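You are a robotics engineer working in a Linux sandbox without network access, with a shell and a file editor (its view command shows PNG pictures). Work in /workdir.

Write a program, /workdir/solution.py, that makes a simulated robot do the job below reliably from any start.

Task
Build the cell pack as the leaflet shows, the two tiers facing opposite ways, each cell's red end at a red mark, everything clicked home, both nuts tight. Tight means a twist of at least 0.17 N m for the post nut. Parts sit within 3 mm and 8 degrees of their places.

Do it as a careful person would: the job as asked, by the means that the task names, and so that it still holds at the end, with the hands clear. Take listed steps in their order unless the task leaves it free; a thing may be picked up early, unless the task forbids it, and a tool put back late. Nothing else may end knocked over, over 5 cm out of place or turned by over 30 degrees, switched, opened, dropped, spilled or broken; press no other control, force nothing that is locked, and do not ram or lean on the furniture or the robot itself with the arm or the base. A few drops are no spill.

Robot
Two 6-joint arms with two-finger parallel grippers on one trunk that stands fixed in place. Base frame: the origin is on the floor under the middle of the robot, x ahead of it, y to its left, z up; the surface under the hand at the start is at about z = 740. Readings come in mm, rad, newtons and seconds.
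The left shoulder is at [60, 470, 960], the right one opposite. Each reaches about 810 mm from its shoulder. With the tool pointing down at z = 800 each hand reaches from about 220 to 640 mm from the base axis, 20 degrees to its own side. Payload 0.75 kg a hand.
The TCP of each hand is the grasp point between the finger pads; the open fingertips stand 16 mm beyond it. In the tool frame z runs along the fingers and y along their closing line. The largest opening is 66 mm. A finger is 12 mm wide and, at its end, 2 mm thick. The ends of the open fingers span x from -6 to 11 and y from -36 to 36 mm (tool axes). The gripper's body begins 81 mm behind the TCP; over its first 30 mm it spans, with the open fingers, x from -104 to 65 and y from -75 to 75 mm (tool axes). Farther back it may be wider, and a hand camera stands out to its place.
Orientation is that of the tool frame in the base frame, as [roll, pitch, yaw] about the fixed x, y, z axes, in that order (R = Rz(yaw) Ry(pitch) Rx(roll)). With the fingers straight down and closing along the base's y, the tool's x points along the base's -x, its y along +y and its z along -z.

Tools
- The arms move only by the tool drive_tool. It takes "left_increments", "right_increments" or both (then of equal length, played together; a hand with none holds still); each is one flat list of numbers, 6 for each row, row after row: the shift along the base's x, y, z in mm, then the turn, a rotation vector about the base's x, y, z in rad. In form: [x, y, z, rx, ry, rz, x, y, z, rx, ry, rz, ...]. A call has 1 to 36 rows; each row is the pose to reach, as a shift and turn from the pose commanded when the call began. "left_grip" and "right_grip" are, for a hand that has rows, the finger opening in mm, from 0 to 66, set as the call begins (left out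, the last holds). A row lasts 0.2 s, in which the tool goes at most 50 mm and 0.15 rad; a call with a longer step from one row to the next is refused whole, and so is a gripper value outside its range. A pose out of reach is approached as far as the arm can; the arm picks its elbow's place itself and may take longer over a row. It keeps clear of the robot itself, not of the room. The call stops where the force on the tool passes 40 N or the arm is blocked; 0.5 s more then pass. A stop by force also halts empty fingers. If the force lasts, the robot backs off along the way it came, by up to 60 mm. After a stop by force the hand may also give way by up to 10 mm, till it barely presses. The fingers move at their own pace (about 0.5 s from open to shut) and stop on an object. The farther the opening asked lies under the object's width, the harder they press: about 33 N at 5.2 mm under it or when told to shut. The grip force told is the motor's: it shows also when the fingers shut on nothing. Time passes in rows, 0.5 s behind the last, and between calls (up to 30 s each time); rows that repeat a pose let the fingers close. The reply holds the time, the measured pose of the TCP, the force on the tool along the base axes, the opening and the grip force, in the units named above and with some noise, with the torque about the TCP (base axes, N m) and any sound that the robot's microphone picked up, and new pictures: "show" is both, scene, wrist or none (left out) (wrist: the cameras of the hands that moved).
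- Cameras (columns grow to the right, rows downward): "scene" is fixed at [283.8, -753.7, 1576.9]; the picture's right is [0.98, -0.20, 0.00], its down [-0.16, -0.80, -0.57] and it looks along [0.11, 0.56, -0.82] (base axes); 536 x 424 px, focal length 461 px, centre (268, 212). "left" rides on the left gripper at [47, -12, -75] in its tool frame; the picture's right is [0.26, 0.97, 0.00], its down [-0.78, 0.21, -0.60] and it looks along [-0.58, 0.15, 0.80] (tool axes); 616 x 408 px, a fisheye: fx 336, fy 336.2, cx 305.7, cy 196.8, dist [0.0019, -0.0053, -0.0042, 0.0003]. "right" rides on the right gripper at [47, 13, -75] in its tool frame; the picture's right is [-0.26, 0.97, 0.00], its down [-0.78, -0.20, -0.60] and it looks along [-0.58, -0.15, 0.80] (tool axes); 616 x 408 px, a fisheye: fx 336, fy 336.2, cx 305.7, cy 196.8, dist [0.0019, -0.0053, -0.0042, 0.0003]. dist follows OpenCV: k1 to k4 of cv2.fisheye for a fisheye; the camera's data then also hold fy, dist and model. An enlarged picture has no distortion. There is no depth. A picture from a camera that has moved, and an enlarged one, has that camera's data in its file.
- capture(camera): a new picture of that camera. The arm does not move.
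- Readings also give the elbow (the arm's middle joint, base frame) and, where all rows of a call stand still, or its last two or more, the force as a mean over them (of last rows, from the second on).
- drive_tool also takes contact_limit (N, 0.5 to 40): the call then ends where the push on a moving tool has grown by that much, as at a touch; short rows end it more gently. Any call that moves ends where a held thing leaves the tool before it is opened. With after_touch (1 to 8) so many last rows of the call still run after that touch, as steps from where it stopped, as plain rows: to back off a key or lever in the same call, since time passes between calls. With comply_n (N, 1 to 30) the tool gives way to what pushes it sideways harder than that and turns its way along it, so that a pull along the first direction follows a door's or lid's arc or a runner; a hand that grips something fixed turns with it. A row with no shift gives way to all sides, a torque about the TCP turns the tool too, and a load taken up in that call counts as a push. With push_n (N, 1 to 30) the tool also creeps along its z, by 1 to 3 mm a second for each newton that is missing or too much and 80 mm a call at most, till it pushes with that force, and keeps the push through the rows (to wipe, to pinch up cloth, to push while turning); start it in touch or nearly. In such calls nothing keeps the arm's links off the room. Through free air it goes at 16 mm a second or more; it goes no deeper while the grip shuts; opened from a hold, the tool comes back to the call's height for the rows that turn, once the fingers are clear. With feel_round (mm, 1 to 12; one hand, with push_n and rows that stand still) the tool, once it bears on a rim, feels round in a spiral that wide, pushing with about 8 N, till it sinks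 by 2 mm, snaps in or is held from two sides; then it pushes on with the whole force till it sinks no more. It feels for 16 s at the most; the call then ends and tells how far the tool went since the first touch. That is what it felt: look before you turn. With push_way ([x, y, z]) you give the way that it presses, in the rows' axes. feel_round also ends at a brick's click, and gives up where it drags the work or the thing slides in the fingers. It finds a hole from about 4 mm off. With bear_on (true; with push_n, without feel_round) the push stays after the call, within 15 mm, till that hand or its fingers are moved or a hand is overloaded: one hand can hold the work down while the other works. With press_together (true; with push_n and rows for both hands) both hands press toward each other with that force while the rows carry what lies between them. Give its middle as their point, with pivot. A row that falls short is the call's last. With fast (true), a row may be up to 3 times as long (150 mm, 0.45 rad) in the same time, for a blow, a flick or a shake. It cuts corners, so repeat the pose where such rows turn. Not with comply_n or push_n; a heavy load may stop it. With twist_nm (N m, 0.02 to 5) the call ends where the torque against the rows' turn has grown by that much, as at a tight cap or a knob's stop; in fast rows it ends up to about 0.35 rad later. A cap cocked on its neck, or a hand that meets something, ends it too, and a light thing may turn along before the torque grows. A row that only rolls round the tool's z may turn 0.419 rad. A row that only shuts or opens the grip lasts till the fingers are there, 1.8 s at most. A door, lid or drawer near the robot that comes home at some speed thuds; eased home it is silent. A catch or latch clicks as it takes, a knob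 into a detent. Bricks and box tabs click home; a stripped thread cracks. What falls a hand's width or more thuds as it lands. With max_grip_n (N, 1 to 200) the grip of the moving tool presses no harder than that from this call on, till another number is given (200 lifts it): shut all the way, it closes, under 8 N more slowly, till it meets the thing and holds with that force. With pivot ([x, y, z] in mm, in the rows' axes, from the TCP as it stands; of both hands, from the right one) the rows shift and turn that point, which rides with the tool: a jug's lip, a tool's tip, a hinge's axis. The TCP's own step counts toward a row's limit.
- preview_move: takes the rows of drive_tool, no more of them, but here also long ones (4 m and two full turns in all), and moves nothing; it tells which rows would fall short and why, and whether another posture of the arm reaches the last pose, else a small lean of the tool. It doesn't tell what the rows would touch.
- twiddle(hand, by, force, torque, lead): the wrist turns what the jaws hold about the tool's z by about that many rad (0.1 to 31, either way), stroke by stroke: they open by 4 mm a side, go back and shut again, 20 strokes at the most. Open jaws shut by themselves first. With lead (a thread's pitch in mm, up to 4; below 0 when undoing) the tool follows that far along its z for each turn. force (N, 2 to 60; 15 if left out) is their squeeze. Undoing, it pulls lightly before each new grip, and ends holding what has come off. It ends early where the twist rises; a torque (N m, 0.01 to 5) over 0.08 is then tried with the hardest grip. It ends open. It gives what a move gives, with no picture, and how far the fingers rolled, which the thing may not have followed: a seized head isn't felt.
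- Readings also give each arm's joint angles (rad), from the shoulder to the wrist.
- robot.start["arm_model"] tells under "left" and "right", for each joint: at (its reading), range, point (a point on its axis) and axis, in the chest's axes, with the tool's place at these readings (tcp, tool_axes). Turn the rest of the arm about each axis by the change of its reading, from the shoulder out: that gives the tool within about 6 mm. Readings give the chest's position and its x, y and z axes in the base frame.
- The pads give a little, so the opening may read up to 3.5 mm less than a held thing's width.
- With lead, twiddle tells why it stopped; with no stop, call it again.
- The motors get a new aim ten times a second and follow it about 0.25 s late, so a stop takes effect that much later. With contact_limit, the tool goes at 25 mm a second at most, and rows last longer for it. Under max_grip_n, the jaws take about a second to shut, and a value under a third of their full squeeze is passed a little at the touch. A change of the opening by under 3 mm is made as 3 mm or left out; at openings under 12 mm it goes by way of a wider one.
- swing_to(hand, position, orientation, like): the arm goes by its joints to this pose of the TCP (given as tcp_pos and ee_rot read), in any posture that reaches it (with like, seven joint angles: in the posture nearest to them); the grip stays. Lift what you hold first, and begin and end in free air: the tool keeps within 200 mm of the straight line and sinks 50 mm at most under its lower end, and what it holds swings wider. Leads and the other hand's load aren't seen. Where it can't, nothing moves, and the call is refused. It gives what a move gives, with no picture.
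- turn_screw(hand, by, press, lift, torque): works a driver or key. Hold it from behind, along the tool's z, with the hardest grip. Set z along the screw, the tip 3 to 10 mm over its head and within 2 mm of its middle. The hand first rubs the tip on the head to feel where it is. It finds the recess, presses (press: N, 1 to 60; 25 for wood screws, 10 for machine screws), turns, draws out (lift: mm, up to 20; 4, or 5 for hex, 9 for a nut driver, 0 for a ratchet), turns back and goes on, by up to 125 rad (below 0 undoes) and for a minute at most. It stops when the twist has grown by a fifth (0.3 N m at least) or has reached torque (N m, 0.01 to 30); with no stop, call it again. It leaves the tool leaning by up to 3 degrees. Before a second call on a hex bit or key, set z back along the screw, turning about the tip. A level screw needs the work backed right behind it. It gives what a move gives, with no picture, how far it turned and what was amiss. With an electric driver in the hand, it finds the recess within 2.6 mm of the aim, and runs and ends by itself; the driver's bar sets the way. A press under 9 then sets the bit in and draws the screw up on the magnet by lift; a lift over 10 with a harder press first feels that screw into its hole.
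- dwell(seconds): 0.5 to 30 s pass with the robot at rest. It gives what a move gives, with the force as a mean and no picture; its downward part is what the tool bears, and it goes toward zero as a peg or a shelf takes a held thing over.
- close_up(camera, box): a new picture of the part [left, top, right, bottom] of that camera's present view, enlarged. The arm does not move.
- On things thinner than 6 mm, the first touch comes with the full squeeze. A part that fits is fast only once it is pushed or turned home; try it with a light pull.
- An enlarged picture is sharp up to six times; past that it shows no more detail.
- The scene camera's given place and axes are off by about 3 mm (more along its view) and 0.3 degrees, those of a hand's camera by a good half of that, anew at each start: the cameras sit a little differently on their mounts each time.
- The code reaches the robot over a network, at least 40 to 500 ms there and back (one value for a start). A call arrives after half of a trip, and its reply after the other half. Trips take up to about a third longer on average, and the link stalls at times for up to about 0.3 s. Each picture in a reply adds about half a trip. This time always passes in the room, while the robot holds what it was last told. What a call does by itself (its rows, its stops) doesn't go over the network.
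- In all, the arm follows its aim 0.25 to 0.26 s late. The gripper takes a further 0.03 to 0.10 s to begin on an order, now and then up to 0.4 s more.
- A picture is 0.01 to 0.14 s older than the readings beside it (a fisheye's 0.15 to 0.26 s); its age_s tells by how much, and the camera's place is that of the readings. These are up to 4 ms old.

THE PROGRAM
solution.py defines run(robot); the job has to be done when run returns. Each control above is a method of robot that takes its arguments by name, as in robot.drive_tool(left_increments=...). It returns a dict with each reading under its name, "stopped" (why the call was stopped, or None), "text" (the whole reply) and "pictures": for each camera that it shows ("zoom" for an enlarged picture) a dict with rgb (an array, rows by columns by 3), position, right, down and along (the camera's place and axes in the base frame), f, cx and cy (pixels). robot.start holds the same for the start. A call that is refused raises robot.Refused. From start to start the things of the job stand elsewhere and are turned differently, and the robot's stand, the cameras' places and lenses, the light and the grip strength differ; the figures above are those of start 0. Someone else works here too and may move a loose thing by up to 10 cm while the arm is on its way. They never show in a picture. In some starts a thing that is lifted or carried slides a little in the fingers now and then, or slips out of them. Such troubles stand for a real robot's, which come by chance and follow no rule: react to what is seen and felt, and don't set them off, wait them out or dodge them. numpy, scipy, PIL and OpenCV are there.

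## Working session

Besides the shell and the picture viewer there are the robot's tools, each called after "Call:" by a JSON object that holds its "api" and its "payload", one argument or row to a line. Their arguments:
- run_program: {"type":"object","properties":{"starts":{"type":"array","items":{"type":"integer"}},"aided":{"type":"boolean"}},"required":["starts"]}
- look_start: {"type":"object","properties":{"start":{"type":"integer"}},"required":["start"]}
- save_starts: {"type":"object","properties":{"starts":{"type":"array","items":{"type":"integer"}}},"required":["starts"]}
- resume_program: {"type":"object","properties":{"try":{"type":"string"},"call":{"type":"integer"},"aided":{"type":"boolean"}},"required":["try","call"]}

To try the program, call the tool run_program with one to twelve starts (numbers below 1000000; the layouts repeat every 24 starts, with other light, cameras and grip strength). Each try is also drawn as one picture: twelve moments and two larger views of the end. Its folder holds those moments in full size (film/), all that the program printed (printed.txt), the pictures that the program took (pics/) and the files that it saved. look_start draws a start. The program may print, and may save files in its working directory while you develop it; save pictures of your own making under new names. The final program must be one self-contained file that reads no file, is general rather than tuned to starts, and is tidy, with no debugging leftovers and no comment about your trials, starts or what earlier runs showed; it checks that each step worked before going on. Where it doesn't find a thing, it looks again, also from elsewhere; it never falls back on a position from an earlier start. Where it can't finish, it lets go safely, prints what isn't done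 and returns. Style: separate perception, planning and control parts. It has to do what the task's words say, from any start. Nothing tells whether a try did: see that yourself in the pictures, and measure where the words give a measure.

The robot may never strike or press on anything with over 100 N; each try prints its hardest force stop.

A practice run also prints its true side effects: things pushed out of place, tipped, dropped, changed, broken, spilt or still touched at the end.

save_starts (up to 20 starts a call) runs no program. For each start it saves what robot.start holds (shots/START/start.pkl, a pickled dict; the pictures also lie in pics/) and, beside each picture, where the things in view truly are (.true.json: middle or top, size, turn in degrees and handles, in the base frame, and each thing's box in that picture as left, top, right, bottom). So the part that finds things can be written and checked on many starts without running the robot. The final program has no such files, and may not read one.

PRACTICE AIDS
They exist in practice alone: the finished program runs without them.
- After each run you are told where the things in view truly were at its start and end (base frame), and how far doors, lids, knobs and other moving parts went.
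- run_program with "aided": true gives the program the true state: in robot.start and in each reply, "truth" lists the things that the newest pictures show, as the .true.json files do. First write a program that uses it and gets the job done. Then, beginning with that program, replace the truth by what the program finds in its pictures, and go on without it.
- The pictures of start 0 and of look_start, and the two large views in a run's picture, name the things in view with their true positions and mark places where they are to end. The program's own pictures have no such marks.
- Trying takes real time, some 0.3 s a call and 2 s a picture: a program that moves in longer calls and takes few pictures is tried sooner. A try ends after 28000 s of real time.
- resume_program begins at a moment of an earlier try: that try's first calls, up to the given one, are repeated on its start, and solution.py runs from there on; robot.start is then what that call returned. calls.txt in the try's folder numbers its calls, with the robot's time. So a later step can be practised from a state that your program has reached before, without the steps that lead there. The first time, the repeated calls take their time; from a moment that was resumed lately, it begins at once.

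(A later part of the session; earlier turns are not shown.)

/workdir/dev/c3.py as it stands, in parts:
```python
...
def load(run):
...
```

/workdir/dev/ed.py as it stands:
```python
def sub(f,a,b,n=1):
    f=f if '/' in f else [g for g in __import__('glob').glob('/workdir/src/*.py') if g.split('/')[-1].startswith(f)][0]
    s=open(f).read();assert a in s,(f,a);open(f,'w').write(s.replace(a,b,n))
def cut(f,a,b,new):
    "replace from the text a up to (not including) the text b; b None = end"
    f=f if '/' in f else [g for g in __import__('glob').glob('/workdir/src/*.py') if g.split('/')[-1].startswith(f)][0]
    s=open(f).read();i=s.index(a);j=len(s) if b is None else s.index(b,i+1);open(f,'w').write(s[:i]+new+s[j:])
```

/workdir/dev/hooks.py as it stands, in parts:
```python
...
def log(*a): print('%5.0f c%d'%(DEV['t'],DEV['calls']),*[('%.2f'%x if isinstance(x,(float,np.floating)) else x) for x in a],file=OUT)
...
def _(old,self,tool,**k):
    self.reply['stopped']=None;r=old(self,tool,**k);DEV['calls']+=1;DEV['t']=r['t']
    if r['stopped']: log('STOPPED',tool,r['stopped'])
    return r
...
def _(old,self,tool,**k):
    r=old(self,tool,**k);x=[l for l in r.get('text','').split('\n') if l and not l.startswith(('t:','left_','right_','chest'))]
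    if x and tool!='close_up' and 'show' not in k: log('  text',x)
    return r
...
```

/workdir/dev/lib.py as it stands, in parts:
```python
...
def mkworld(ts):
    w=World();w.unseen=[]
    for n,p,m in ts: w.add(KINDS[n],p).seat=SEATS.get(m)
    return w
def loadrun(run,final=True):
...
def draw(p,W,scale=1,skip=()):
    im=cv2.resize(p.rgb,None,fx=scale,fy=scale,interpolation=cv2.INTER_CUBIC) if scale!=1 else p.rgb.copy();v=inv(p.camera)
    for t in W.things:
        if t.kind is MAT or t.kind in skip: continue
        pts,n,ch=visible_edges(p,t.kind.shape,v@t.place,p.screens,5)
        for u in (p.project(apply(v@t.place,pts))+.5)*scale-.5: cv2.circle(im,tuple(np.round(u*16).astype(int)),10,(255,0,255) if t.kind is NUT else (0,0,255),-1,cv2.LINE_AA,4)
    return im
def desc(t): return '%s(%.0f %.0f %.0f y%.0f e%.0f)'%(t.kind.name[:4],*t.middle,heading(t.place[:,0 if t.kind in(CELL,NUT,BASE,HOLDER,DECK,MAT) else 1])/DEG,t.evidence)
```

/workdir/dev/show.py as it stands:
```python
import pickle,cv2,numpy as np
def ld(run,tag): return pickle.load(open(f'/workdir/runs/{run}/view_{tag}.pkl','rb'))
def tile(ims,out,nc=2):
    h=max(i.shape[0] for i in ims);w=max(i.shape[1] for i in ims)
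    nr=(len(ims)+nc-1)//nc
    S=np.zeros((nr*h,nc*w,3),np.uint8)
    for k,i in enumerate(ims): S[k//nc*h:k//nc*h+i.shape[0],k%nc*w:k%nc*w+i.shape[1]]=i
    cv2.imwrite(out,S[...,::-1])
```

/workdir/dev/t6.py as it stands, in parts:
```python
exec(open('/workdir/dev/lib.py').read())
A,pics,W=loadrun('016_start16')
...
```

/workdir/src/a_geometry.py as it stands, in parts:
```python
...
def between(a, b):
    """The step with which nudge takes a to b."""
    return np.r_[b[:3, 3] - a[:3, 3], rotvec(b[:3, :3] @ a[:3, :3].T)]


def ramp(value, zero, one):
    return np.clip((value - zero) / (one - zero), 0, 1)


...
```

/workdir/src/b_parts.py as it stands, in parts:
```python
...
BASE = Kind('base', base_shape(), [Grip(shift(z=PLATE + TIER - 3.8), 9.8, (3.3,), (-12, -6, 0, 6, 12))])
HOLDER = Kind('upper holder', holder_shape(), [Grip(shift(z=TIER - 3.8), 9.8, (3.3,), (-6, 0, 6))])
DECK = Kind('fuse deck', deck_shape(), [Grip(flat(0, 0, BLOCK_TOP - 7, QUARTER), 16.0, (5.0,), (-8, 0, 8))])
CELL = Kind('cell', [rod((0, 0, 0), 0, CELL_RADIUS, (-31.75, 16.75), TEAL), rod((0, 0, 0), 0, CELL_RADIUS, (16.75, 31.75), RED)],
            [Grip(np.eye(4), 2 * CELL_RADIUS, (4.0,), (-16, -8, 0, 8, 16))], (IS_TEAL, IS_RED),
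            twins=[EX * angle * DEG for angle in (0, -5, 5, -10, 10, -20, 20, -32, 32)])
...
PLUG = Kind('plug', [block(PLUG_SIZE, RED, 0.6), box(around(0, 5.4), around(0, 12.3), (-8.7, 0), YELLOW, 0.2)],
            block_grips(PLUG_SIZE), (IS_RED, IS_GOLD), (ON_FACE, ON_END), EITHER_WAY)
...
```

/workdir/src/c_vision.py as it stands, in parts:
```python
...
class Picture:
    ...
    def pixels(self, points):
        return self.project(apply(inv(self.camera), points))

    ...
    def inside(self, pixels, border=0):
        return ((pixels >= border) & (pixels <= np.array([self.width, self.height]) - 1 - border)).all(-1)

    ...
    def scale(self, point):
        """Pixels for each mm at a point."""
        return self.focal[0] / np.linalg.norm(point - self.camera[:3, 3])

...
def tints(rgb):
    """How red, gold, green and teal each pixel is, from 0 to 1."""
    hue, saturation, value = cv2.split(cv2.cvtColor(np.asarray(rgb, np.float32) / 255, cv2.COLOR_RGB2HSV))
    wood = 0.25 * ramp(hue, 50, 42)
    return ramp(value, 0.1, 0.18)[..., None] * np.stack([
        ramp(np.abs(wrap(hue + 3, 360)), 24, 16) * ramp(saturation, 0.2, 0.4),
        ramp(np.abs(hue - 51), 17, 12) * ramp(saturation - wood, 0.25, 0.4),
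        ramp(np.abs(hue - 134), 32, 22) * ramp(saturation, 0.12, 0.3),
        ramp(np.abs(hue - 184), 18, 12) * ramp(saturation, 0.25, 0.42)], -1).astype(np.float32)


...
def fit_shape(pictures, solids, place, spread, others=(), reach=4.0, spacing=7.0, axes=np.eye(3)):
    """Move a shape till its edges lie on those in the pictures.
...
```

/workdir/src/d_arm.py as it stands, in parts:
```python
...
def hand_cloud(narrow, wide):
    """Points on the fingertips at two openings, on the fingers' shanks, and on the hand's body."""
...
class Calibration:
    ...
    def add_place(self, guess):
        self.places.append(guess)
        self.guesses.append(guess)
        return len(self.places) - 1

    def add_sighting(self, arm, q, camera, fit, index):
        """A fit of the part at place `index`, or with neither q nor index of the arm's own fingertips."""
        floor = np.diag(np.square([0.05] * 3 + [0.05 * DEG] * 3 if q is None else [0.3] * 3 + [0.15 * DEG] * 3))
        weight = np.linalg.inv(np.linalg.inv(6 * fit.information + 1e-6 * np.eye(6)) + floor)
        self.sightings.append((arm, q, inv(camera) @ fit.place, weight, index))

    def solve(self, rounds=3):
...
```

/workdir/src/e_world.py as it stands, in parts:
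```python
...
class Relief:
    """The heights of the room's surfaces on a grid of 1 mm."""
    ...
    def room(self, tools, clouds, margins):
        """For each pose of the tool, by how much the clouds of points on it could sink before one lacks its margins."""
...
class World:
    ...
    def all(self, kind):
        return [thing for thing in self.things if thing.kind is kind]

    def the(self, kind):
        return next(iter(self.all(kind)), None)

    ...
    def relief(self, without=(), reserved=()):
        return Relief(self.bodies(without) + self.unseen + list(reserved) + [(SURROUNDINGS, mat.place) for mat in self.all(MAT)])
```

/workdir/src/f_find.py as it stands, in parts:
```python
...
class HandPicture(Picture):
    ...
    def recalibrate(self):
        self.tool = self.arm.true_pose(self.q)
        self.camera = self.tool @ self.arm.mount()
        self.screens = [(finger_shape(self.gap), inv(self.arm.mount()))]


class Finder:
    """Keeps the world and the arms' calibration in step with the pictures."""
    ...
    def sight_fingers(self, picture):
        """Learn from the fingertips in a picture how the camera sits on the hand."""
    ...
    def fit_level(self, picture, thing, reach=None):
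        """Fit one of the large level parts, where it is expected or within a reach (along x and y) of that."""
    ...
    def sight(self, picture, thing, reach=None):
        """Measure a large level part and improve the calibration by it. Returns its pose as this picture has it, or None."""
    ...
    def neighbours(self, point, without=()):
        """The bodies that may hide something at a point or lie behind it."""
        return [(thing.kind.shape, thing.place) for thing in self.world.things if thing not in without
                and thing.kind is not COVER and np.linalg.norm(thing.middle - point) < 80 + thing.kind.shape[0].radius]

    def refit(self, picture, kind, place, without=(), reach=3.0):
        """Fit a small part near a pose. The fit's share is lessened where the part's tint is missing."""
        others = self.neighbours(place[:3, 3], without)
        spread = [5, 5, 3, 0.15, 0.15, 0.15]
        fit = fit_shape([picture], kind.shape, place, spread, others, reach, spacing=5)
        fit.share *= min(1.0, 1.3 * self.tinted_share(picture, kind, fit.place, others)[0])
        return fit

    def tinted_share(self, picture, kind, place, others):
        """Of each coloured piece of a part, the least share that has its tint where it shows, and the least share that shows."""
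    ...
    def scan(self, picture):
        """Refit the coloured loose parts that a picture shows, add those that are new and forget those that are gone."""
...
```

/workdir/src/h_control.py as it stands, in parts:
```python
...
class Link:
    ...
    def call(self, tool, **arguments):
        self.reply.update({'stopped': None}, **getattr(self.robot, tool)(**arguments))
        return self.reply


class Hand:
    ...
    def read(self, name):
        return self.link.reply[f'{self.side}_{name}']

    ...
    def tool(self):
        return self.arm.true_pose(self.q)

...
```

Call:
{"api": "run_program", "payload": {
  "starts": [0,16],
  "aided": true
}}

```text
start 0: the program ran to its end; ended at 205 s after 73 calls; force stops 0; side effects: none; picture: runs/017_start0/film.png
truly, at the start (base frame, mm): pack base middle [520.0, -122.0, 782.0], turned -91.0 degrees; upper cell holder middle [527.0, 148.0, 761.0], turned 89.0 degrees; fuse deck middle [519.0, -392.0, 767.0], turned -91.0 degrees; lithium cell middle [333.0, 23.0, 759.0], turned 10.0 degrees; lithium cell middle [442.0, 91.0, 759.0], turned 15.0 degrees; lithium cell middle [377.0, 131.0, 759.0], turned 89.0 degrees; lithium cell middle [266.0, 127.0, 749.0], turned 0.0 degrees; lithium cell middle [334.0, 272.0, 759.0], turned 149.0 degrees; lithium cell middle [427.0, 278.0, 759.0], turned -144.0 degrees; lithium cell middle [308.0, -295.0, 759.0], turned -87.0 degrees; lithium cell middle [370.0, -332.0, 759.0], turned -91.0 degrees; lithium cell middle [255.0, -393.0, 749.0], turned 32.0 degrees; lithium cell middle [369.0, -408.0, 759.0], turned -91.0 degrees; lithium cell middle [441.0, -463.0, 759.0], turned 166.0 degrees; lithium cell middle [291.0, -506.0, 749.0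], turned 177.0 degrees; post nut middle [401.0, -210.0, 758.0], turned 174.0 degrees
truly, at the end (base frame, mm): pack base middle [520.0, -122.0, 782.0], turned -91.0 degrees; upper cell holder middle [527.0, 148.0, 761.0], turned 89.0 degrees; fuse deck middle [519.0, -392.0, 767.0], turned -91.0 degrees; lithium cell middle [333.0, 23.0, 759.0], turned 10.0 degrees; lithium cell middle [449.0, 191.0, 759.0], turned -1.0 degrees; lithium cell middle [377.0, 131.0, 759.0], turned 89.0 degrees; lithium cell middle [266.0, 127.0, 749.0], turned 0.0 degrees; lithium cell middle [334.0, 272.0, 759.0], turned 149.0 degrees; lithium cell middle [427.0, 278.0, 759.0], turned -144.0 degrees; lithium cell middle [308.0, -295.0, 759.0], turned -87.0 degrees; lithium cell middle [370.0, -332.0, 759.0], turned -91.0 degrees; lithium cell middle [255.0, -393.0, 749.0], turned 32.0 degrees; lithium cell middle [369.0, -408.0, 759.0], turned -91.0 degrees; lithium cell middle [441.0, -463.0, 759.0], turned 166.0 degrees; lithium cell middle [291.0, -506.0, 749.0], turned 177.0 degrees; post nut middle [401.0, -210.0, 758.0], turned 174.0 degrees
failed the plug is not where it was

start 16: the program ran to its end; ended at 427 s after 172 calls; force stops 1, the hardest at 40 N; side effects: pack cell1 is still touched; picture: runs/017_start16/film.png
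truly, at the start (base frame, mm): pack base middle [579.0, -161.0, 782.0], turned -91.0 degrees; upper cell holder middle [585.0, 109.0, 761.0], turned 89.0 degrees; fuse deck middle [579.0, -431.0, 767.0], turned -91.0 degrees; lithium cell middle [434.0, 16.0, 759.0], turned -91.0 degrees; lithium cell middle [434.0, 54.0, 759.0], turned -91.0 degrees; lithium cell middle [435.0, 92.0, 759.0], turned 89.0 degrees; lithium cell middle [358.0, 174.0, 749.0], turned -168.0 degrees; lithium cell middle [497.0, 234.0, 759.0], turned -43.0 degrees; lithium cell middle [366.0, 257.0, 749.0], turned 90.0 degrees; lithium cell middle [430.0, -334.0, 759.0], turned 89.0 degrees; lithium cell middle [429.0, -372.0, 759.0], turned -91.0 degrees; lithium cell middle [429.0, -410.0, 759.0], turned -91.0 degrees; lithium cell middle [428.0, -448.0, 759.0], turned -91.0 degrees; lithium cell middle [501.0, -513.0, 759.0], turned -165.0 degrees; lithium cell middle [335.0, -518.0, 749.0], turned -10.0 degrees; post nut middle [336.0, -211.0, 748.0], turned 45.0 degrees
truly, at the end (base frame, mm): pack base middle [533.0, -19.0, 782.0], turned -92.0 degrees; upper cell holder middle [533.0, 380.0, 751.0], turned 119.0 degrees; fuse deck middle [579.0, -431.0, 767.0], turned -91.0 degrees; lithium cell middle [341.0, 60.0, 749.0], turned -1.0 degrees; lithium cell middle [539.0, 25.0, 803.0], turned -93.0 degrees; lithium cell middle [435.0, 296.0, 749.0], turned 89.0 degrees; lithium cell middle [358.0, 174.0, 749.0], turned -168.0 degrees; lithium cell middle [539.0, 55.0, 769.0], turned -92.0 degrees; lithium cell middle [366.0, 257.0, 749.0], turned 90.0 degrees; lithium cell middle [430.0, -334.0, 759.0], turned 89.0 degrees; lithium cell middle [429.0, -372.0, 759.0], turned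 -91.0 degrees; lithium cell middle [429.0, -410.0, 759.0], turned -91.0 degrees; lithium cell middle [428.0, -448.0, 759.0], turned -91.0 degrees; lithium cell middle [501.0, -513.0, 759.0], turned -165.0 degrees; lithium cell middle [335.0, -518.0, 749.0], turned -10.0 degrees; post nut middle [336.0, -211.0, 748.0], turned 45.0 degrees
failed the pack does not show clearly
```

```bash
cd /workdir; grep -v sight runs/017_start0/log.txt | cut -c1-420; echo; grep -v sight runs/017_start16/log.txt | cut -c1-330 | tail -n +3
```

```text
    4 c1   text ["left joints allow a turn about the tool's z of: [2.269, -3.665]"]
    8 c3   text ["right joints allow a turn about the tool's z of: [2.618, -3.316]"]
   12 c6   text ["right joints allow a turn about the tool's z of: [2.793, -3.142]"]
   17 c8   text ["right joints allow a turn about the tool's z of: [1.222, -4.712]"]
   24 c10   text ["right joints allow a turn about the tool's z of: [4.712, -1.222]"]
   29 c12   text ["right joints allow a turn about the tool's z of: [2.793, -3.142]"]
   33 c14   text ["right joints allow a turn about the tool's z of: [2.269, -3.665]"]
   38 c16   text ["right joints allow a turn about the tool's z of: [3.142, -2.793]"]
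   43 c18   text ["right joints allow a turn about the tool's z of: [1.571, -4.538]"]
   51 c20   text ["right joints allow a turn about the tool's z of: [4.538, -1.571]"]
   56 c22   text ["right joints allow a turn about the tool's z of: [3.665, -2.269]"]
   60 c23   text ["left joints allow a turn about the tool's z of: [3.665, -2.269]"]
   63 c25   text ["left joints allow a turn about the tool's z of: [3.665, -2.443]"]
   68 c27   text ["left joints allow a turn about the tool's z of: [5.061, -0.873]"]
   75 c29   text ["left joints allow a turn about the tool's z of: [2.094, -3.84]"]
   80 c31   text ["left joints allow a turn about the tool's z of: [3.665, -2.269]"]
   87 c33   text ["left joints allow a turn about the tool's z of: [5.76, -0.175]"]
   90 c35   text ["left joints allow a turn about the tool's z of: [5.585, -0.349]"]
   97 c37   text ["left joints allow a turn about the tool's z of: [2.967, -3.142]"]
  101 c38   text ["left joints allow a turn about the tool's z of: [1.396, -4.538]"]
  107 c40   text ["left joints allow a turn about the tool's z of: [1.396, -4.712]"]
  113 c42   text ["left joints allow a turn about the tool's z of: [3.491, -2.443]"]
  119 c44   text ["left joints allow a turn about the tool's z of: [1.92, -4.189]"]
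  125 c46   text ["left joints allow a turn about the tool's z of: [2.269, -3.665]"]
  130 c47   text ["right joints allow a turn about the tool's z of: [2.094, -3.84]"]
  137 c49   text ["right joints allow a turn about the tool's z of: [4.363, -1.745]"]
  143 c51   text ["right joints allow a turn about the tool's z of: [2.618, -3.316]"]
  150 c53   text ["right joints allow a turn about the tool's z of: [5.061, -1.047]"]
  156 c55   text ["right joints allow a turn about the tool's z of: [3.316, -2.618]"]
  158 c56 fuse(524 -390 760 y-0 e0) base(525 -120 755 y-0 e0) uppe(528 151 751 y180 e0) mat(481 -120 745 y-0 e0) cell(339 280 759 y-121 e41) cell(384 131 759 y179 e31) cell(427 289 749 y-54 e33) cell(445 85 759 y105 e32) cell(366 -331 759 y-0 e60) plug(441 16 755 y-62 e11) gree(298 -62 744 y-135 e19) nut(355 -238 762 y0 e18) nut(403 -209 763 y-0 e15) cell(335 14 759 y101 e26) cell(366 -408 759 y0 e50) cell(298 -497 7
  158 c56 == checkpoint looked
  158 c56 approach l cell(445 85 759 y105 e32) cost 0.41 tilts 1 0 w 18.30 30.30 to [450.   192.   759.19]
  168 c57   text ["right joints allow a turn about the tool's z of: [3.665, -2.269]"]
  173 c58   text ["left joints allow a turn about the tool's z of: [5.585, -0.349]"]
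  174 c60   seen [-1.23  0.67 -1.49 -0.88  0.37  0.48] ok
  178 c61   text ["left joints allow a turn about the tool's z of: [5.585, -0.349]"]
  179 c62   text ["left joints allow a turn about the tool's z of: [5.585, -0.349]"]
  179 c62   grasp miss [-0.25  0.8  -1.3  -0.02 -0.   -0.03] gap 16.80 33.00
  181 c63   text ["left joints allow a turn about the tool's z of: [5.585, -0.349]"]
  183 c64   text ["left joints allow a turn about the tool's z of: [5.236, -0.873]"]
  183 c65   held 0.78 141 [ 0.02  0.4  -0.15 -0.19 -0.46 -0.06]
  185 c66   text ["left joints allow a turn about the tool's z of: [5.236, -0.873]"]
  187 c67   text ["left joints allow a turn about the tool's z of: [5.236, -0.873]"]
  187 c67   sink 9.82 [-0.75  0.72 -4.89] F [-0.4, 1.7, 11.2]
  188 c68   text ["left joints allow a turn about the tool's z of: [5.236, -0.873]"]
  189 c69   text ["left joints allow a turn about the tool's z of: [5.236, -0.873]"]
  189 c69   released cell(449 186 758 y90 e84) in pack [-75.75 313.07   8.12   0.45  -0.12  90.03] gap 29.80
  191 c70   text ["left joints allow a turn about the tool's z of: [5.236, -0.873]"]
  191 c70 approach r plug(441 16 755 y-62 e11) cost 1.62 tilts 16 15 w 16.00 28.00 to [286.46  14.58 744.55]
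  199 c71   text ["left joints allow a turn about the tool's z of: [2.269, -3.665]"]
  204 c72   text ["right joints allow a turn about the tool's z of: [2.443, -3.491]"]

   14 c6   text ["right joints allow a turn about the tool's z of: [2.967, -2.967]"]
   19 c8   text ["right joints allow a turn about the tool's z of: [1.222, -4.712]"]
   27 c10   text ["right joints allow a turn about the tool's z of: [4.538, -1.396]"]
   32 c12   text ["right joints allow a turn about the tool's z of: [2.967, -3.142]"]
   37 c14   text ["right joints allow a turn about the tool's z of: [2.443, -3.665]"]
   42 c16   text ["right joints allow a turn about the tool's z of: [3.316, -2.618]"]
   48 c18   text ["right joints allow a turn about the tool's z of: [1.571, -4.363]"]
   56 c20   text ["right joints allow a turn about the tool's z of: [4.538, -1.571]"]
   62 c22   text ["right joints allow a turn about the tool's z of: [3.665, -2.269]"]
   66 c23   text ["left joints allow a turn about the tool's z of: [3.665, -2.269]"]
   70 c25   text ["left joints allow a turn about the tool's z of: [3.665, -2.269]"]
   74 c27   text ["left joints allow a turn about the tool's z of: [4.538, -1.571]"]
   81 c29   text ["left joints allow a turn about the tool's z of: [2.094, -3.84]"]
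   87 c31   text ["left joints allow a turn about the tool's z of: [4.014, -1.92]"]
   92 c33   text ["left joints allow a turn about the tool's z of: [4.712, -1.396]"]
   96 c35   text ["left joints allow a turn about the tool's z of: [4.363, -1.745]"]
  102 c37   text ["left joints allow a turn about the tool's z of: [5.585, -0.349]"]
  109 c39   text ["left joints allow a turn about the tool's z of: [2.793, -3.142]"]
  113 c40   text ["left joints allow a turn about the tool's z of: [1.396, -4.712]"]
  120 c42   text ["left joints allow a turn about the tool's z of: [3.491, -2.443]"]
  127 c44   text ["left joints allow a turn about the tool's z of: [1.745, -4.189]"]
  133 c46   text ["left joints allow a turn about the tool's z of: [2.269, -3.665]"]
  138 c47   text ["right joints allow a turn about the tool's z of: [2.269, -3.84]"]
  145 c49   text ["right joints allow a turn about the tool's z of: [4.363, -1.571]"]
  151 c51   text ["right joints allow a turn about the tool's z of: [2.793, -3.142]"]
  158 c53   text ["right joints allow a turn about the tool's z of: [5.061, -0.873]"]
  165 c55   text ["right joints allow a turn about the tool's z of: [3.316, -2.618]"]
  166 c56 fuse(585 -426 760 y0 e0) base(585 -156 755 y0 e0) uppe(586 114 751 y-180 e0) mat(541 -156 745 y0 e0) cell(373 260 748 y-179 e33) cell(358 184 749 y-77 e58) cell(444 95 759 y-180 e43) cell(492 232 759 y48 e26) cell(428 20 759 y1 e54) gree(418 231 754 y171 e32) cell(428 58 758 y-1 e50) cell(443 -330 759 y-180 e41) plug(4
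  166 c56 == checkpoint looked
  166 c56 approach l cell(444 95 759 y-180 e43) cost 0.69 tilts 2 0 w 18.30 30.30 to [438.   300.   749.19]
  178 c57   text ["right joints allow a turn about the tool's z of: [3.665, -2.269]"]
  183 c58   text ["left joints allow a turn about the tool's z of: [3.84, -2.269]"]
  184 c60   seen [-0.07  0.2  -0.13  3.52  1.29  0.1 ] ok
  188 c61   text ["left joints allow a turn about the tool's z of: [3.665, -2.269]"]
  189 c62   text ["left joints allow a turn about the tool's z of: [3.665, -2.269]"]
  189 c62   grasp miss [ 0.2  -0.07 -1.17 -0.3   0.07 -0.25] gap 17.10 32.80
  191 c63   text ["left joints allow a turn about the tool's z of: [3.665, -2.269]"]
  194 c64   text ["left joints allow a turn about the tool's z of: [3.316, -2.618]"]
  194 c65   held 0.87 194 [-0.56  0.07 -0.33  0.14 -0.07 -0.15]
  197 c66   text ["left joints allow a turn about the tool's z of: [3.316, -2.618]"]
  200 c67   text ["left joints allow a turn about the tool's z of: [3.316, -2.618]"]
  200 c67   sink 10.47 [-1.61  0.57 -3.79] F [-4.9, 1.6, 12.5]
  201 c68   text ["left joints allow a turn about the tool's z of: [3.316, -2.618]"]
  203 c69   text ["left joints allow a turn about the tool's z of: [3.316, -2.618]"]
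  203 c69   released cell(444 301 750 y180 e81) in pack [-146.67  457.36    0.01    0.83   -0.22  179.8 ] gap 29.80
  205 c70   text ["left joints allow a turn about the tool's z of: [3.316, -2.618]"]
  205 c70 approach l cell(428 20 759 y1 e54) cost 0.95 tilts 9 8 w 18.30 30.30 to [342.    60.   749.19]
  213 c71   text ["left joints allow a turn about the tool's z of: [1.047, -4.887]"]
  215 c72   text ["left joints allow a turn about the tool's z of: [0.698, -5.236]"]
  216 c74   seen [-0.48  0.14 -0.77  8.93  0.58 -0.24] ok
  220 c75   text ["left joints allow a turn about the tool's z of: [0.873, -5.236]"]
  221 c76   text ["left joints allow a turn about the tool's z of: [0.873, -5.236]"]
  221 c76   grasp miss [-0.55 -0.44 -0.9   0.13 -0.24  0.03] gap 17.10 32.90
  223 c77   text ["left joints allow a turn about the tool's z of: [0.873, -5.236]"]
  228 c78   text ["left joints allow a turn about the tool's z of: [2.443, -3.491]"]
  228 c79   held 0.98 204 [-0.08  0.    0.25  0.49 -0.2   0.14]
  231 c80   text ["left joints allow a turn about the tool's z of: [2.443, -3.491]"]
  233 c81   text ["left joints allow a turn about the tool's z of: [2.443, -3.491]"]
  233 c81   sink 10.02 [-0.93  1.54 -5.13] F [1.8, -4.0, 7.1]
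  234 c82   text ["left joints allow a turn about the tool's z of: [2.443, -3.491]"]
  236 c83   text ["left joints allow a turn about the tool's z of: [2.443, -3.491]"]
  236 c83   released cell(340 55 748 y90 e105) in pack [-243.67  219.01   -2.06    0.74   -0.06   89.82] gap 29.80
  238 c84   text ["left joints allow a turn about the tool's z of: [2.443, -3.491]"]
  238 c84 approach l cell(428 58 758 y0 e85) cost 0.96 tilts 4 0 w 18.30 30.30 to [354.   312.   749.19]
  244 c85   text ["left joints allow a turn about the tool's z of: [0.698, -5.411]"]
  245 c87   seen [ 0.29 -0.17  0.39  4.33 -0.81  0.09] ok
  249 c88   text ["left joints allow a turn about the tool's z of: [0.698, -5.411]"]
  251 c89   text ["left joints allow a turn about the tool's z of: [0.698, -5.411]"]
  251 c89   grasp miss [-0.02 -0.63  0.41  0.04 -0.2  -0.14] gap 17.10 33.00
  252 c90   text ["left joints allow a turn about the tool's z of: [0.698, -5.411]"]
  256 c91   text ["left joints allow a turn about the tool's z of: [0.349, -5.585]"]
  256 c92   held 0.85 186 [ 0.39 -0.01 -0.17  0.17 -0.12 -0.08]
  259 c93   text ["left joints allow a turn about the tool's z of: [0.349, -5.585]"]
  261 c94   text ["left joints allow a turn about the tool's z of: [0.349, -5.76]"]
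  261 c94   sink 11.06 [-2.16  1.02 -4.71] F [-8.1, 5.0, 18.3]
  262 c95   text ["left joints allow a turn about the tool's z of: [0.349, -5.76]"]
  263 c96   text ["left joints allow a turn about the tool's z of: [0.349, -5.76]"]
  263 c96   released cell(344 313 750 y-0 e85) in pack [-231.85  469.62   -0.39    0.36    0.59   -0.34] gap 29.80
  265 c97   text ["left joints allow a turn about the tool's z of: [0.349, -5.585]"]
  265 c97 approach l uppe(586 114 751 y-180 e0) cost 1.68 tilts 23 23 w 9.80 21.80 to [534.02 384.01 740.  ]
  270 c98   text ["left joints allow a turn about the tool's z of: [0.698, -5.411]"]
  272 c99   seen [-0.04  0.6  -0.55  0.19 -0.25  0.03] ok
  275 c100   text ["left joints allow a turn about the tool's z of: [0.698, -5.236]"]
  276 c101   text ["left joints allow a turn about the tool's z of: [0.698, -5.236]"]
  278 c102   text ["left joints allow a turn about the tool's z of: [0.698, -5.236]"]
  278 c102   grasp miss [ 2.17 -0.63  2.11 -0.1  -0.44 -0.43] gap 9.30 32.80
  279 c103   text ["left joints allow a turn about the tool's z of: [0.698, -5.411]"]
  283 c104   text ["left joints allow a turn about the tool's z of: [1.047, -4.887]"]
  284 c105   held 0.82 291 [-1.31 -0.65  0.82  0.09 -0.27 -0.44]
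  287 c106   text ["left joints allow a turn about the tool's z of: [1.222, -4.887]"]
  289 c107   text ["left joints allow a turn about the tool's z of: [1.222, -4.887]"]
  289 c107   sink 10.07 [ 0.02  0.33 -2.02] F [-8.2, 2.4, 12.5]
  290 c108   text ["left joints allow a turn about the tool's z of: [1.222, -4.887]"]
  292 c109   text ["left joints allow a turn about the tool's z of: [1.222, -4.887]"]
  292 c109   released uppe(534 385 744 y-150 e0) in pack [ -49.28  540.52   -7.77    0.19    0.01 -149.97] gap 22.30
  293 c110   text ["left joints allow a turn about the tool's z of: [1.047, -4.887]"]
  293 c110 approach r base(585 -156 755 y0 e0) cost 1.42 tilts 30 30 w 9.80 21.80 to [520.   0. 750.]
  300 c111   text ["left joints allow a turn about the tool's z of: [2.269, -3.665]"]
  306 c112   text ["right joints allow a turn about the tool's z of: [5.236, -0.873]"]
  307 c113   seen [ 0.61 -0.89  0.42 -0.53  0.14 -0.26] ok
  310 c114   text ["right joints allow a turn about the tool's z of: [5.061, -0.873]"]
  312 c115   text ["right joints allow a turn about the tool's z of: [5.061, -0.873]"]
  312 c115   grasp miss [-0.49  0.16 -0.79 -0.04 -0.06  0.02] gap 9.90 33.20
  319 c116   text ["right joints allow a turn about the tool's z of: [4.887, -1.047]"]
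  320 c117   text ["right joints allow a turn about the tool's z of: [4.887, -1.047]"]
  322 c118   text ["right joints allow a turn about the tool's z of: [4.887, -1.047]"]
  322 c118   released base(538 -22 754 y-3 e0) in pack [0. 0. 0. 0. 0. 0.] gap 21.70
  324 c119   text ["right joints allow a turn about the tool's z of: [5.061, -1.047]"]
  326 c120   pack True [ 0.53  0.07  0.55  0.54  0.4  -0.11] [538.08 -21.87 748.66]
  326 c120 == checkpoint near
  326 c120 approach l cell(492 232 759 y48 e26) cost 2.99 tilts 21 23 w 18.30 30.30 to lower cell 6
  332 c121   text ["right joints allow a turn about the tool's z of: [3.665, -2.269]"]
  337 c122   text ["left joints allow a turn about the tool's z of: [1.571, -4.363]"]
  338 c124   seen [-0.63  0.27  1.05 -2.87 -2.29 -0.08] ok
  342 c125   text ["left joints allow a turn about the tool's z of: [1.571, -4.363]"]
  343 c126   text ["left joints allow a turn about the tool's z of: [1.571, -4.363]"]
  343 c126   grasp miss [-0.29  1.35 -0.3   0.37 -0.25 -0.26] gap 17.10 33.30
  345 c127   text ["left joints allow a turn about the tool's z of: [1.571, -4.363]"]
  349 c128   text ["left joints allow a turn about the tool's z of: [0.698, -5.236]"]
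  349 c129   held 0.91 176 [ 0.28  0.14  0.5  -0.44  2.03  1.18]
  351 c130   pack True [ 0.98  1.01  3.03  0.62 -0.31  0.4 ] [539.06 -20.85 751.69]
  353 c131   text ["left joints allow a turn about the tool's z of: [0.698, -5.236]"]
  355 c132   text ["left joints allow a turn about the tool's z of: [0.698, -5.236]"]
  356 c133   text ["left joints allow a turn about the tool's z of: [0.698, -5.236]"]
  358 c134   text ["left joints allow a turn about the tool's z of: [0.698, -5.236]"]
  359 c135   text ["left joints allow a turn about the tool's z of: [0.698, -5.236]"]
  359 c135   align 1.82 -> 0.85 in 4, above 2.0
  361 c136   text ["left joints allow a turn about the tool's z of: [0.698, -5.236]"]
  361 c136   sink 6.03 [-0.2   1.19 -6.51] F [-3.8, 3.3, 2.8]
  363 c137   text ["left joints allow a turn about the tool's z of: [0.698, -5.236]"]
  365 c138   text ["left joints allow a turn about the tool's z of: [0.698, -5.236]"]
  365 c138   released cell(534 54 776 y-2 e98) in pack [-0.52 74.2  24.48  0.04 -0.11 -0.17] gap 22.00
  366 c139   text ["left joints allow a turn about the tool's z of: [0.698, -5.236]"]
  368 c140 truth [{'name': 'pack base', 'centre': [533.0, -26.0, 782.0], 'size': [236.0, 106.0, 64.0], 'yaw': -93.0, 'tilt': 0, 'foot_top_z': [750.0, 814.0]}, {'name': 'upper cell holder', 'centre': [533.0, 380.0, 751.0], 'size': [222.0, 88.0, 23.0], 'yaw': 119.0, 'tilt': 0, 'foot_top_z': [740.0, 763.0]}, {'name': 'fuse deck', '
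  370 c141   text ["left joints allow a turn about the tool's z of: [0.873, -5.061]"]
  372 c142   text ["left joints allow a turn about the tool's z of: [0.873, -5.061]"]
  374 c143   text ["left joints allow a turn about the tool's z of: [0.873, -5.061]"]
  375 c144   text ["left joints allow a turn about the tool's z of: [0.873, -5.061]"]
  375 c144   align 2.91 -> 1.17 in 2, above 11.1
  377 c145   text ["left joints allow a turn about the tool's z of: [0.873, -5.061]"]
  377 c145   sink 14.07 [ 0.96  0.84 -4.49] F [-1.1, 0.6, 8.8]
  380 c146   text ["left joints allow a turn about the tool's z of: [0.873, -5.061]"]
  381 c147   text ["left joints allow a turn about the tool's z of: [0.873, -5.061]", 'heard: snap']
  381 c147   press 12 [-1.63  1.13 -4.56] after [-1.73  1.49 -6.17]
  383 c148   text ["left joints allow a turn about the tool's z of: [0.873, -5.061]"]
  383 c148   pushed 2.01
  385 c149   text ["left joints allow a turn about the tool's z of: [0.873, -5.061]"]
  387 c150   text ["left joints allow a turn about the tool's z of: [0.873, -5.061]"]
  388 c151   text ["left joints allow a turn about the tool's z of: [0.873, -5.061]"]
  390 c152   text ["left joints allow a turn about the tool's z of: [0.873, -5.061]"]
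  391 c153   text ["left joints allow a turn about the tool's z of: [0.873, -5.061]"]
  392 c154   text ["left joints allow a turn about the tool's z of: [0.873, -5.061]"]
  394 c155   text ["left joints allow a turn about the tool's z of: [0.873, -5.061]"]
  395 c156   text ["left joints allow a turn about the tool's z of: [0.873, -5.061]"]
  397 c157   text ["left joints allow a turn about the tool's z of: [0.873, -5.061]"]
  397 c157   align 1.98 -> 0.63 in 7, above 7.8
  399 c158   text ["left joints allow a turn about the tool's z of: [0.873, -5.061]"]
  399 c158   sink 10.80 [-0.56  0.99 -7.02] F [-7.2, 9.7, 5.3]
  401 c159 STOPPED drive_tool stopped in row 7 (left hand): the force on the tool passed its limit at 40 N (the readings are from after the stop); the commanded pose is now the measured one
  401 c159   text ["left joints allow a turn about the tool's z of: [0.873, -5.061]", 'stops so far: 1, the hardest at 40 N', 'stopped in row 7 (left hand): the force on the tool passed its limit at 40 N (the readings are from after the stop); the commanded pose is now the measured one']
  403 c160   text ["left joints allow a turn about the tool's z of: [0.873, -5.061]", 'stops so far: 1, the hardest at 40 N']
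  403 c160   press 25 [-0.35  1.2  -0.46] after [-0.44  1.   -0.28]
  405 c161   text ["left joints allow a turn about the tool's z of: [0.873, -5.061]", 'stops so far: 1, the hardest at 40 N']
  405 c161   pushed 0.19
  406 c162   pack True [-0.08  0.45  0.61 -0.02 -0.04  0.06] [538.98 -20.41 752.3 ]
  406 c162 == checkpoint lower cell 6
  406 c162 approach l cell(344 313 750 y-0 e85) cost 2.29 tilts 31 31 w 18.30 30.30 to lower cell 5
  410 c163   text ["left joints allow a turn about the tool's z of: [1.745, -4.363]", 'stops so far: 1, the hardest at 40 N']
  411 c164   text ['stops so far: 1, the hardest at 40 N']
  413 c166   seen [-0.3   2.74  0.6  -3.79 -0.4   0.13] ok
  417 c167   text ["left joints allow a turn about the tool's z of: [1.745, -4.189]", 'stops so far: 1, the hardest at 40 N']
  418 c168   text ["left joints allow a turn about the tool's z of: [1.745, -4.189]", 'stops so far: 1, the hardest at 40 N']
  418 c168   grasp miss [ 0.64  0.43  0.7   0.16 -0.38 -0.35] gap 17.10 32.90
  420 c169   text ["left joints allow a turn about the tool's z of: [1.745, -4.363]", 'stops so far: 1, the hardest at 40 N']
  424 c170   text ["left joints allow a turn about the tool's z of: [0.873, -5.061]", 'stops so far: 1, the hardest at 40 N']
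  424 c171   held 0.89 172 [-0.11 -0.34 -0.19  0.08 -0.   -0.14]
  426 c172   pack False [0. 0. 0. 0. 0. 0.] [538.98 -20.41 752.3 ]
```

```bash
cd /workdir; python3 - <<'EOF'
exec(open('dev/ed.py').read())
sub('dev/hooks.py',"('t:','left_','right_','chest')","('t:','left','right','chest','stops so','stopped in')")
sub('dev/hooks.py',"log('STOPPED',tool,r['stopped'])","log('STOPPED',tool,r['stopped'][:110])")
EOF
cat > dev/v.py <<'EOF'
# usage: v.py run call [call...]  : pictures (nearest at or before call; -1 = last) with the world as believed right after
exec(open('/workdir/dev/lib.py').read())
ims=[];raw='raw' in sys.argv;a=[x for x in sys.argv[1:] if x!='raw']
for x in a:
    if '_' in x: A,pics,W=loadrun(x,False);continue
    k=len(pics)+int(x) if int(x)<0 else max(i for i,p in enumerate(pics) if p.number<=int(x))
    p=pics[k];w=mkworld(pics[k+1].world) if k+1<len(pics) and pics[k+1].number==p.number+1 else mkworld(p.world)
    s=616/p.width if p.dist is not None else 408/p.height
    im=cv2.resize(p.rgb,None,fx=s,fy=s,interpolation=cv2.INTER_AREA) if raw else draw(p,w,s)
    cv2.putText(im,str(p.number),(5,20),0,.6,(255,0,255),2);ims.append(im)
tile(ims,'v/a.png',min(len(ims),3 if max(i.shape[1] for i in ims)<500 else 2))
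EOF
python3 dev/v.py 017_start0 -1 017_start16 172 140 162
```

```text
(no output)
```

View /workdir/v/a.png

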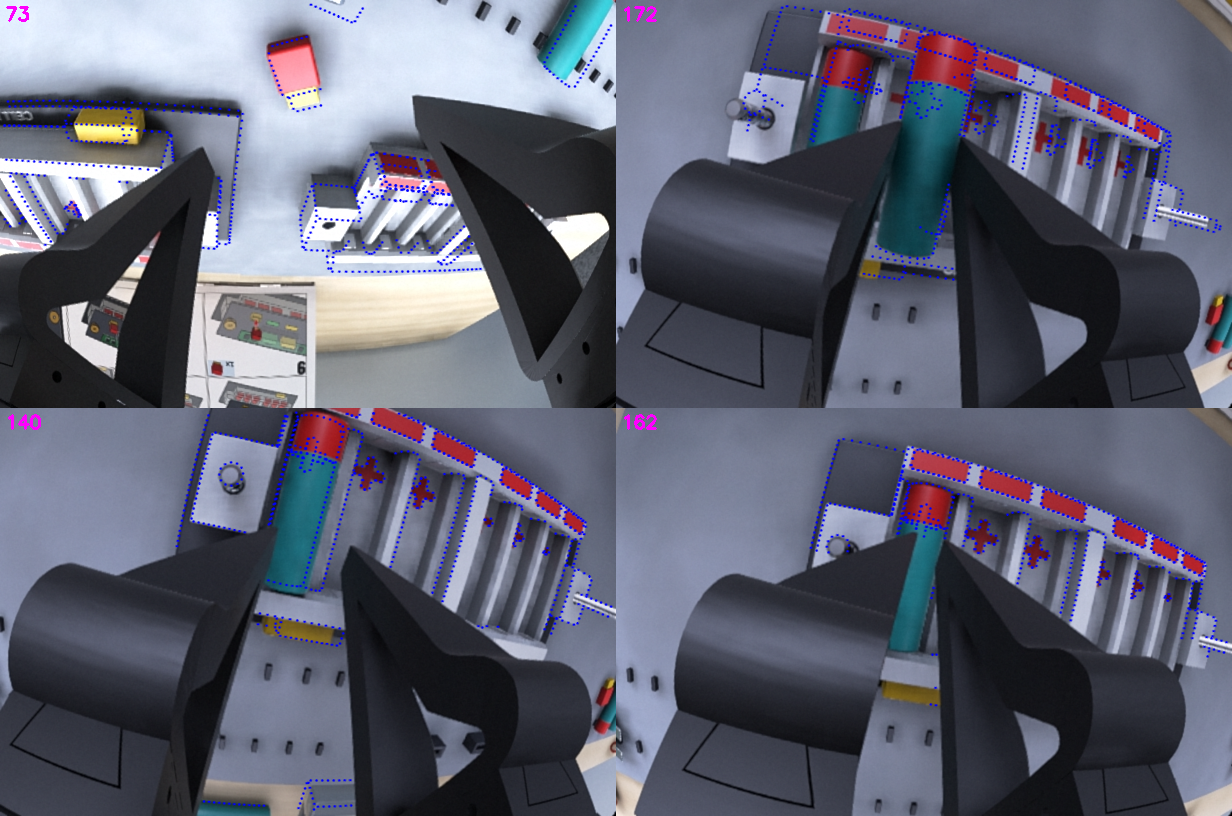

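```bash
cd /workdir; cat > dev/t6.py <<'EOF'
exec(open('/workdir/dev/lib.py').read())
A,pics,W=loadrun('017_start0',False);p=pics[-1]
hsv=lambda c:cv2.cvtColor(np.float32(c)[None,None]/255,cv2.COLOR_RGB2HSV)[0,0]
for n,(x,y) in dict(nose=(303,99),body=(293,65),mat=(260,90),wood=(380,290),wood2=(450,310)).items(): print(n,p.rgb[y,x],hsv(p.rgb[y,x]))
w=mkworld(p.world);F=Finder(w,list(A.values()));t=w.the(PLUG);print(len(w.all(PLUG)),*[desc(t) for t in w.things[4:]])
f=fit_shape([p],PLUG.shape,t.place,[5,5,3,.15,.15,.15],F.neighbours(t.middle,[t]),3,5);print(f.share,F.tinted_share(p,PLUG,f.place,[]))
A,pics,W=loadrun('017_start16',False);p=[p for p in pics if p.number==162][0];w=mkworld(p.world)
print(w.relief().room(p.tool[None],hand_cloud(8.,66.),Relief.TIGHT))
EOF
python3 dev/t6.py; grep -o "truth.*" runs/017_start16/log.txt | cut -c400-1200
```

```text
nose [253 254 206] [61.25  0.19  1.  ]
body [254 156 170] [351.43   0.39   1.  ]
mat [213 222 241] [220.71   0.12   0.95]
wood [253 246 226] [44.44  0.11  0.99]
wood2 [243 231 209] [38.82  0.14  0.95]
1 cell(339 280 759 y-121 e0) cell(384 131 759 y179 e0) cell(449 186 758 y90 e0) cell(366 -331 759 y-0 e0) plug(441 16 755 y-62 e0) gree(298 -62 744 y-135 e0) nut(355 -238 762 y0 e0) nut(403 -209 763 y-0 e0) cell(336 15 759 y102 e0) cell(366 -408 759 y0 e0) cell(298 -497 749 y-92 e0) yell(448 -303 755 y108 e0) cell(448 -454 759 y-103 e0) cell(264 -400 749 y122 e0) cell(298 -288 749 y18 e0) cove(385 -11 762 y-102 e0) cell(420 302 748 y-59 e0)
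1.0 (0.0, 1.0)
[19.55]
t': 0, 'foot_top_z': [758.0, 777.0]}, {'name': 'lithium cell', 'centre': [341.0, 60.0, 749.0], 'size': [18.0, 65.0, 18.0], 'yaw': -1.0, 'tilt': 14, 'foot_top_z': [738.0, 760.0]}, {'name': 'lithium cell', 'centre': [349.0, 315.0, 749.0], 'size': [18.0, 65.0, 18.0], 'yaw': -91.0, 'tilt': 19, 'foot_top_z': [738.0, 761.0]}, {'name': 'lithium cell', 'centre': [435.0, 296.0, 749.0], 'size': [18.0, 65.0, 18.0], 'yaw': 89.0, 'tilt': 14, 'foot_top_z': [738.0, 760.0]}, {'name': 'lithium cell', 'centre': [358.0, 174.0, 749.0], 'size': [18.0, 65.0, 18.0], 'yaw': -168.0, 'tilt': 11, 'foot_top_z': [738.0, 760.0]}, {'name': 'lithium cell', 'centre': [540.0, 47.0, 777.0], 'size': [18.0, 65.0, 18.0], 'yaw': -92.0, 'tilt': 3, 'foot_top_z': [767.0, 786.0]}, {'name': 'lithium cell', 'centre': [366.0, 257.0, 74
```

```bash
cd /workdir; python3 - <<'EOF'
exec(open('dev/ed.py').read())
sub('c',"    wood = 0.25 * ramp(hue, 50, 42)\n","    saturation, wood = saturation * (1 + ramp(value, 0.93, 1)), 0.25 * ramp(hue, 50, 42)\n")
sub('f',"spread = [5, 5, 3, 0.15, 0.15, 0.15]","spread = [6, 6, 6, 0.15, 0.15, 0.15]")
EOF
cat > dev/t7.py <<'EOF'
exec(open('/workdir/dev/lib.py').read())
import json,time
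def truth(n):
    T={}
    for f in glob.glob(f'/workdir/shots/{n}/pics/*.true.json'):
        d=json.load(open(f));d=d if isinstance(d,list) else d.get('things',d)
        for t in d: T[(t['name'],tuple(t['centre']))]=np.array(t['centre'])
    return T
for run,n in (('017_start0',0),('017_start16',16)):
  T=truth(n);C=np.array([v for k,v in T.items() if 'lithium' in k[0]])
  for mode in (0,1):
    A,pics,W0=loadrun(run);pics=[p for p in pics if p.number<=56];W=mkworld(pics[-8].world);F=Finder(W,list(A.values()))
    for a in A.values(): a.errors=[p for p in pics if p.side==a.side][-1].errors
    order=[DECK]*5+[BASE]*4+[HOLDER]*5+[BASE]*3
    for p,k in zip(pics[:-8],order):
        p.recalibrate()
        f=F.fit_level(p,W.the(k));t=W.the(k)
        if t.landmark is None: t.landmark=F.calibration.add_place(t.place);F.sight_fingers(p) if 0 else None
        if f: F.calibration.add_sighting(p.arm,p.q,p.camera,f,t.landmark)
    F.sight_fingers(pics[0]);F.sight_fingers(pics[9]);F.calibration.solve(3)
    if mode:
        for p in pics[-8:]:
            for k in (BASE,HOLDER,DECK):
                p.recalibrate();t=W.the(k)
                if p.scale(t.middle)>0.9 and p.inside(p.pixels(t.middle)):
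                    b=p.camera;r=F.sight(p,t,(24,24));print(p.number,k.name,None if r is None else between(b,p.camera)*[1,1,1,57,57,57],end=' ')
        print()
    E=[]
    for p in pics[-8:]:
        p.recalibrate();W.things=W.things[:4];F.scan(p)
        for t in W.all(CELL): d=t.place[:3,3]-C;E.append(d[np.linalg.norm(d,axis=1).argmin()])
    E=np.array(E);print(run,mode,len(E),'mean',E.mean(0),'sd',E.std(0),'max',np.abs(E-E.mean(0)).max(0),np.sort(F.calibration.solve(1))[-5:])
EOF
python3 dev/t7.py
```

```text
017_start0 0 22 mean [ 2.46  0.67 -2.29] sd [2.69 3.04 4.03] max [4.69 9.43 8.21] [4.09 4.59 4.65 4.82 5.35]
43 upper holder [ 0.51 -0.5  -0.45 -0.05  0.16 -0.3 ] 45 upper holder [ 0.18 -0.19 -0.11  0.03 -0.06 -0.1 ] 48 base [-0.52 -0.51  0.03 -0.04 -0.07 -0.08] 48 upper holder None 50 base [ 0.18  0.12 -0.49 -0.09  0.09 -0.06] 52 base None 52 fuse deck [ 0.09  0.01  0.07 -0.01  0.02 -0.  ] 54 fuse deck [-0.41  0.03 -0.01 -0.   -0.06  0.  ] 56 fuse deck None 
017_start0 1 22 mean [ 2.41 -0.24 -2.39] sd [1.95 3.12 3.94] max [ 3.95 10.08  8.43] [ 5.27  5.31  5.8   6.16 12.1 ]
017_start16 0 22 mean [ 3.92  4.08 -0.44] sd [2.86 1.54 1.05] max [4.81 4.48 2.89] [3.19 3.37 4.62 4.7  7.55]
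43 upper holder [ 0.32 -0.27 -0.14 -0.02  0.13 -0.21] 45 upper holder [ 0.34 -0.31  0.08 -0.1  -0.09 -0.09] 48 base [-0.77 -0.5  -0.21  0.01 -0.01 -0.07] 48 upper holder None 50 base [ 0.05  0.03 -0.48 -0.07  0.08 -0.03] 52 base None 52 fuse deck [ 0.04 -0.01 -0.01  0.    0.01  0.  ] 54 fuse deck [-0.41  0.02  0.01  0.   -0.03  0.01] 56 fuse deck None 
017_start16 1 22 mean [ 3.58  2.96 -0.62] sd [2.21 1.24 0.93] max [3.88 3.23 2.26] [ 3.95  5.27  5.48  7.42 10.1 ]
```

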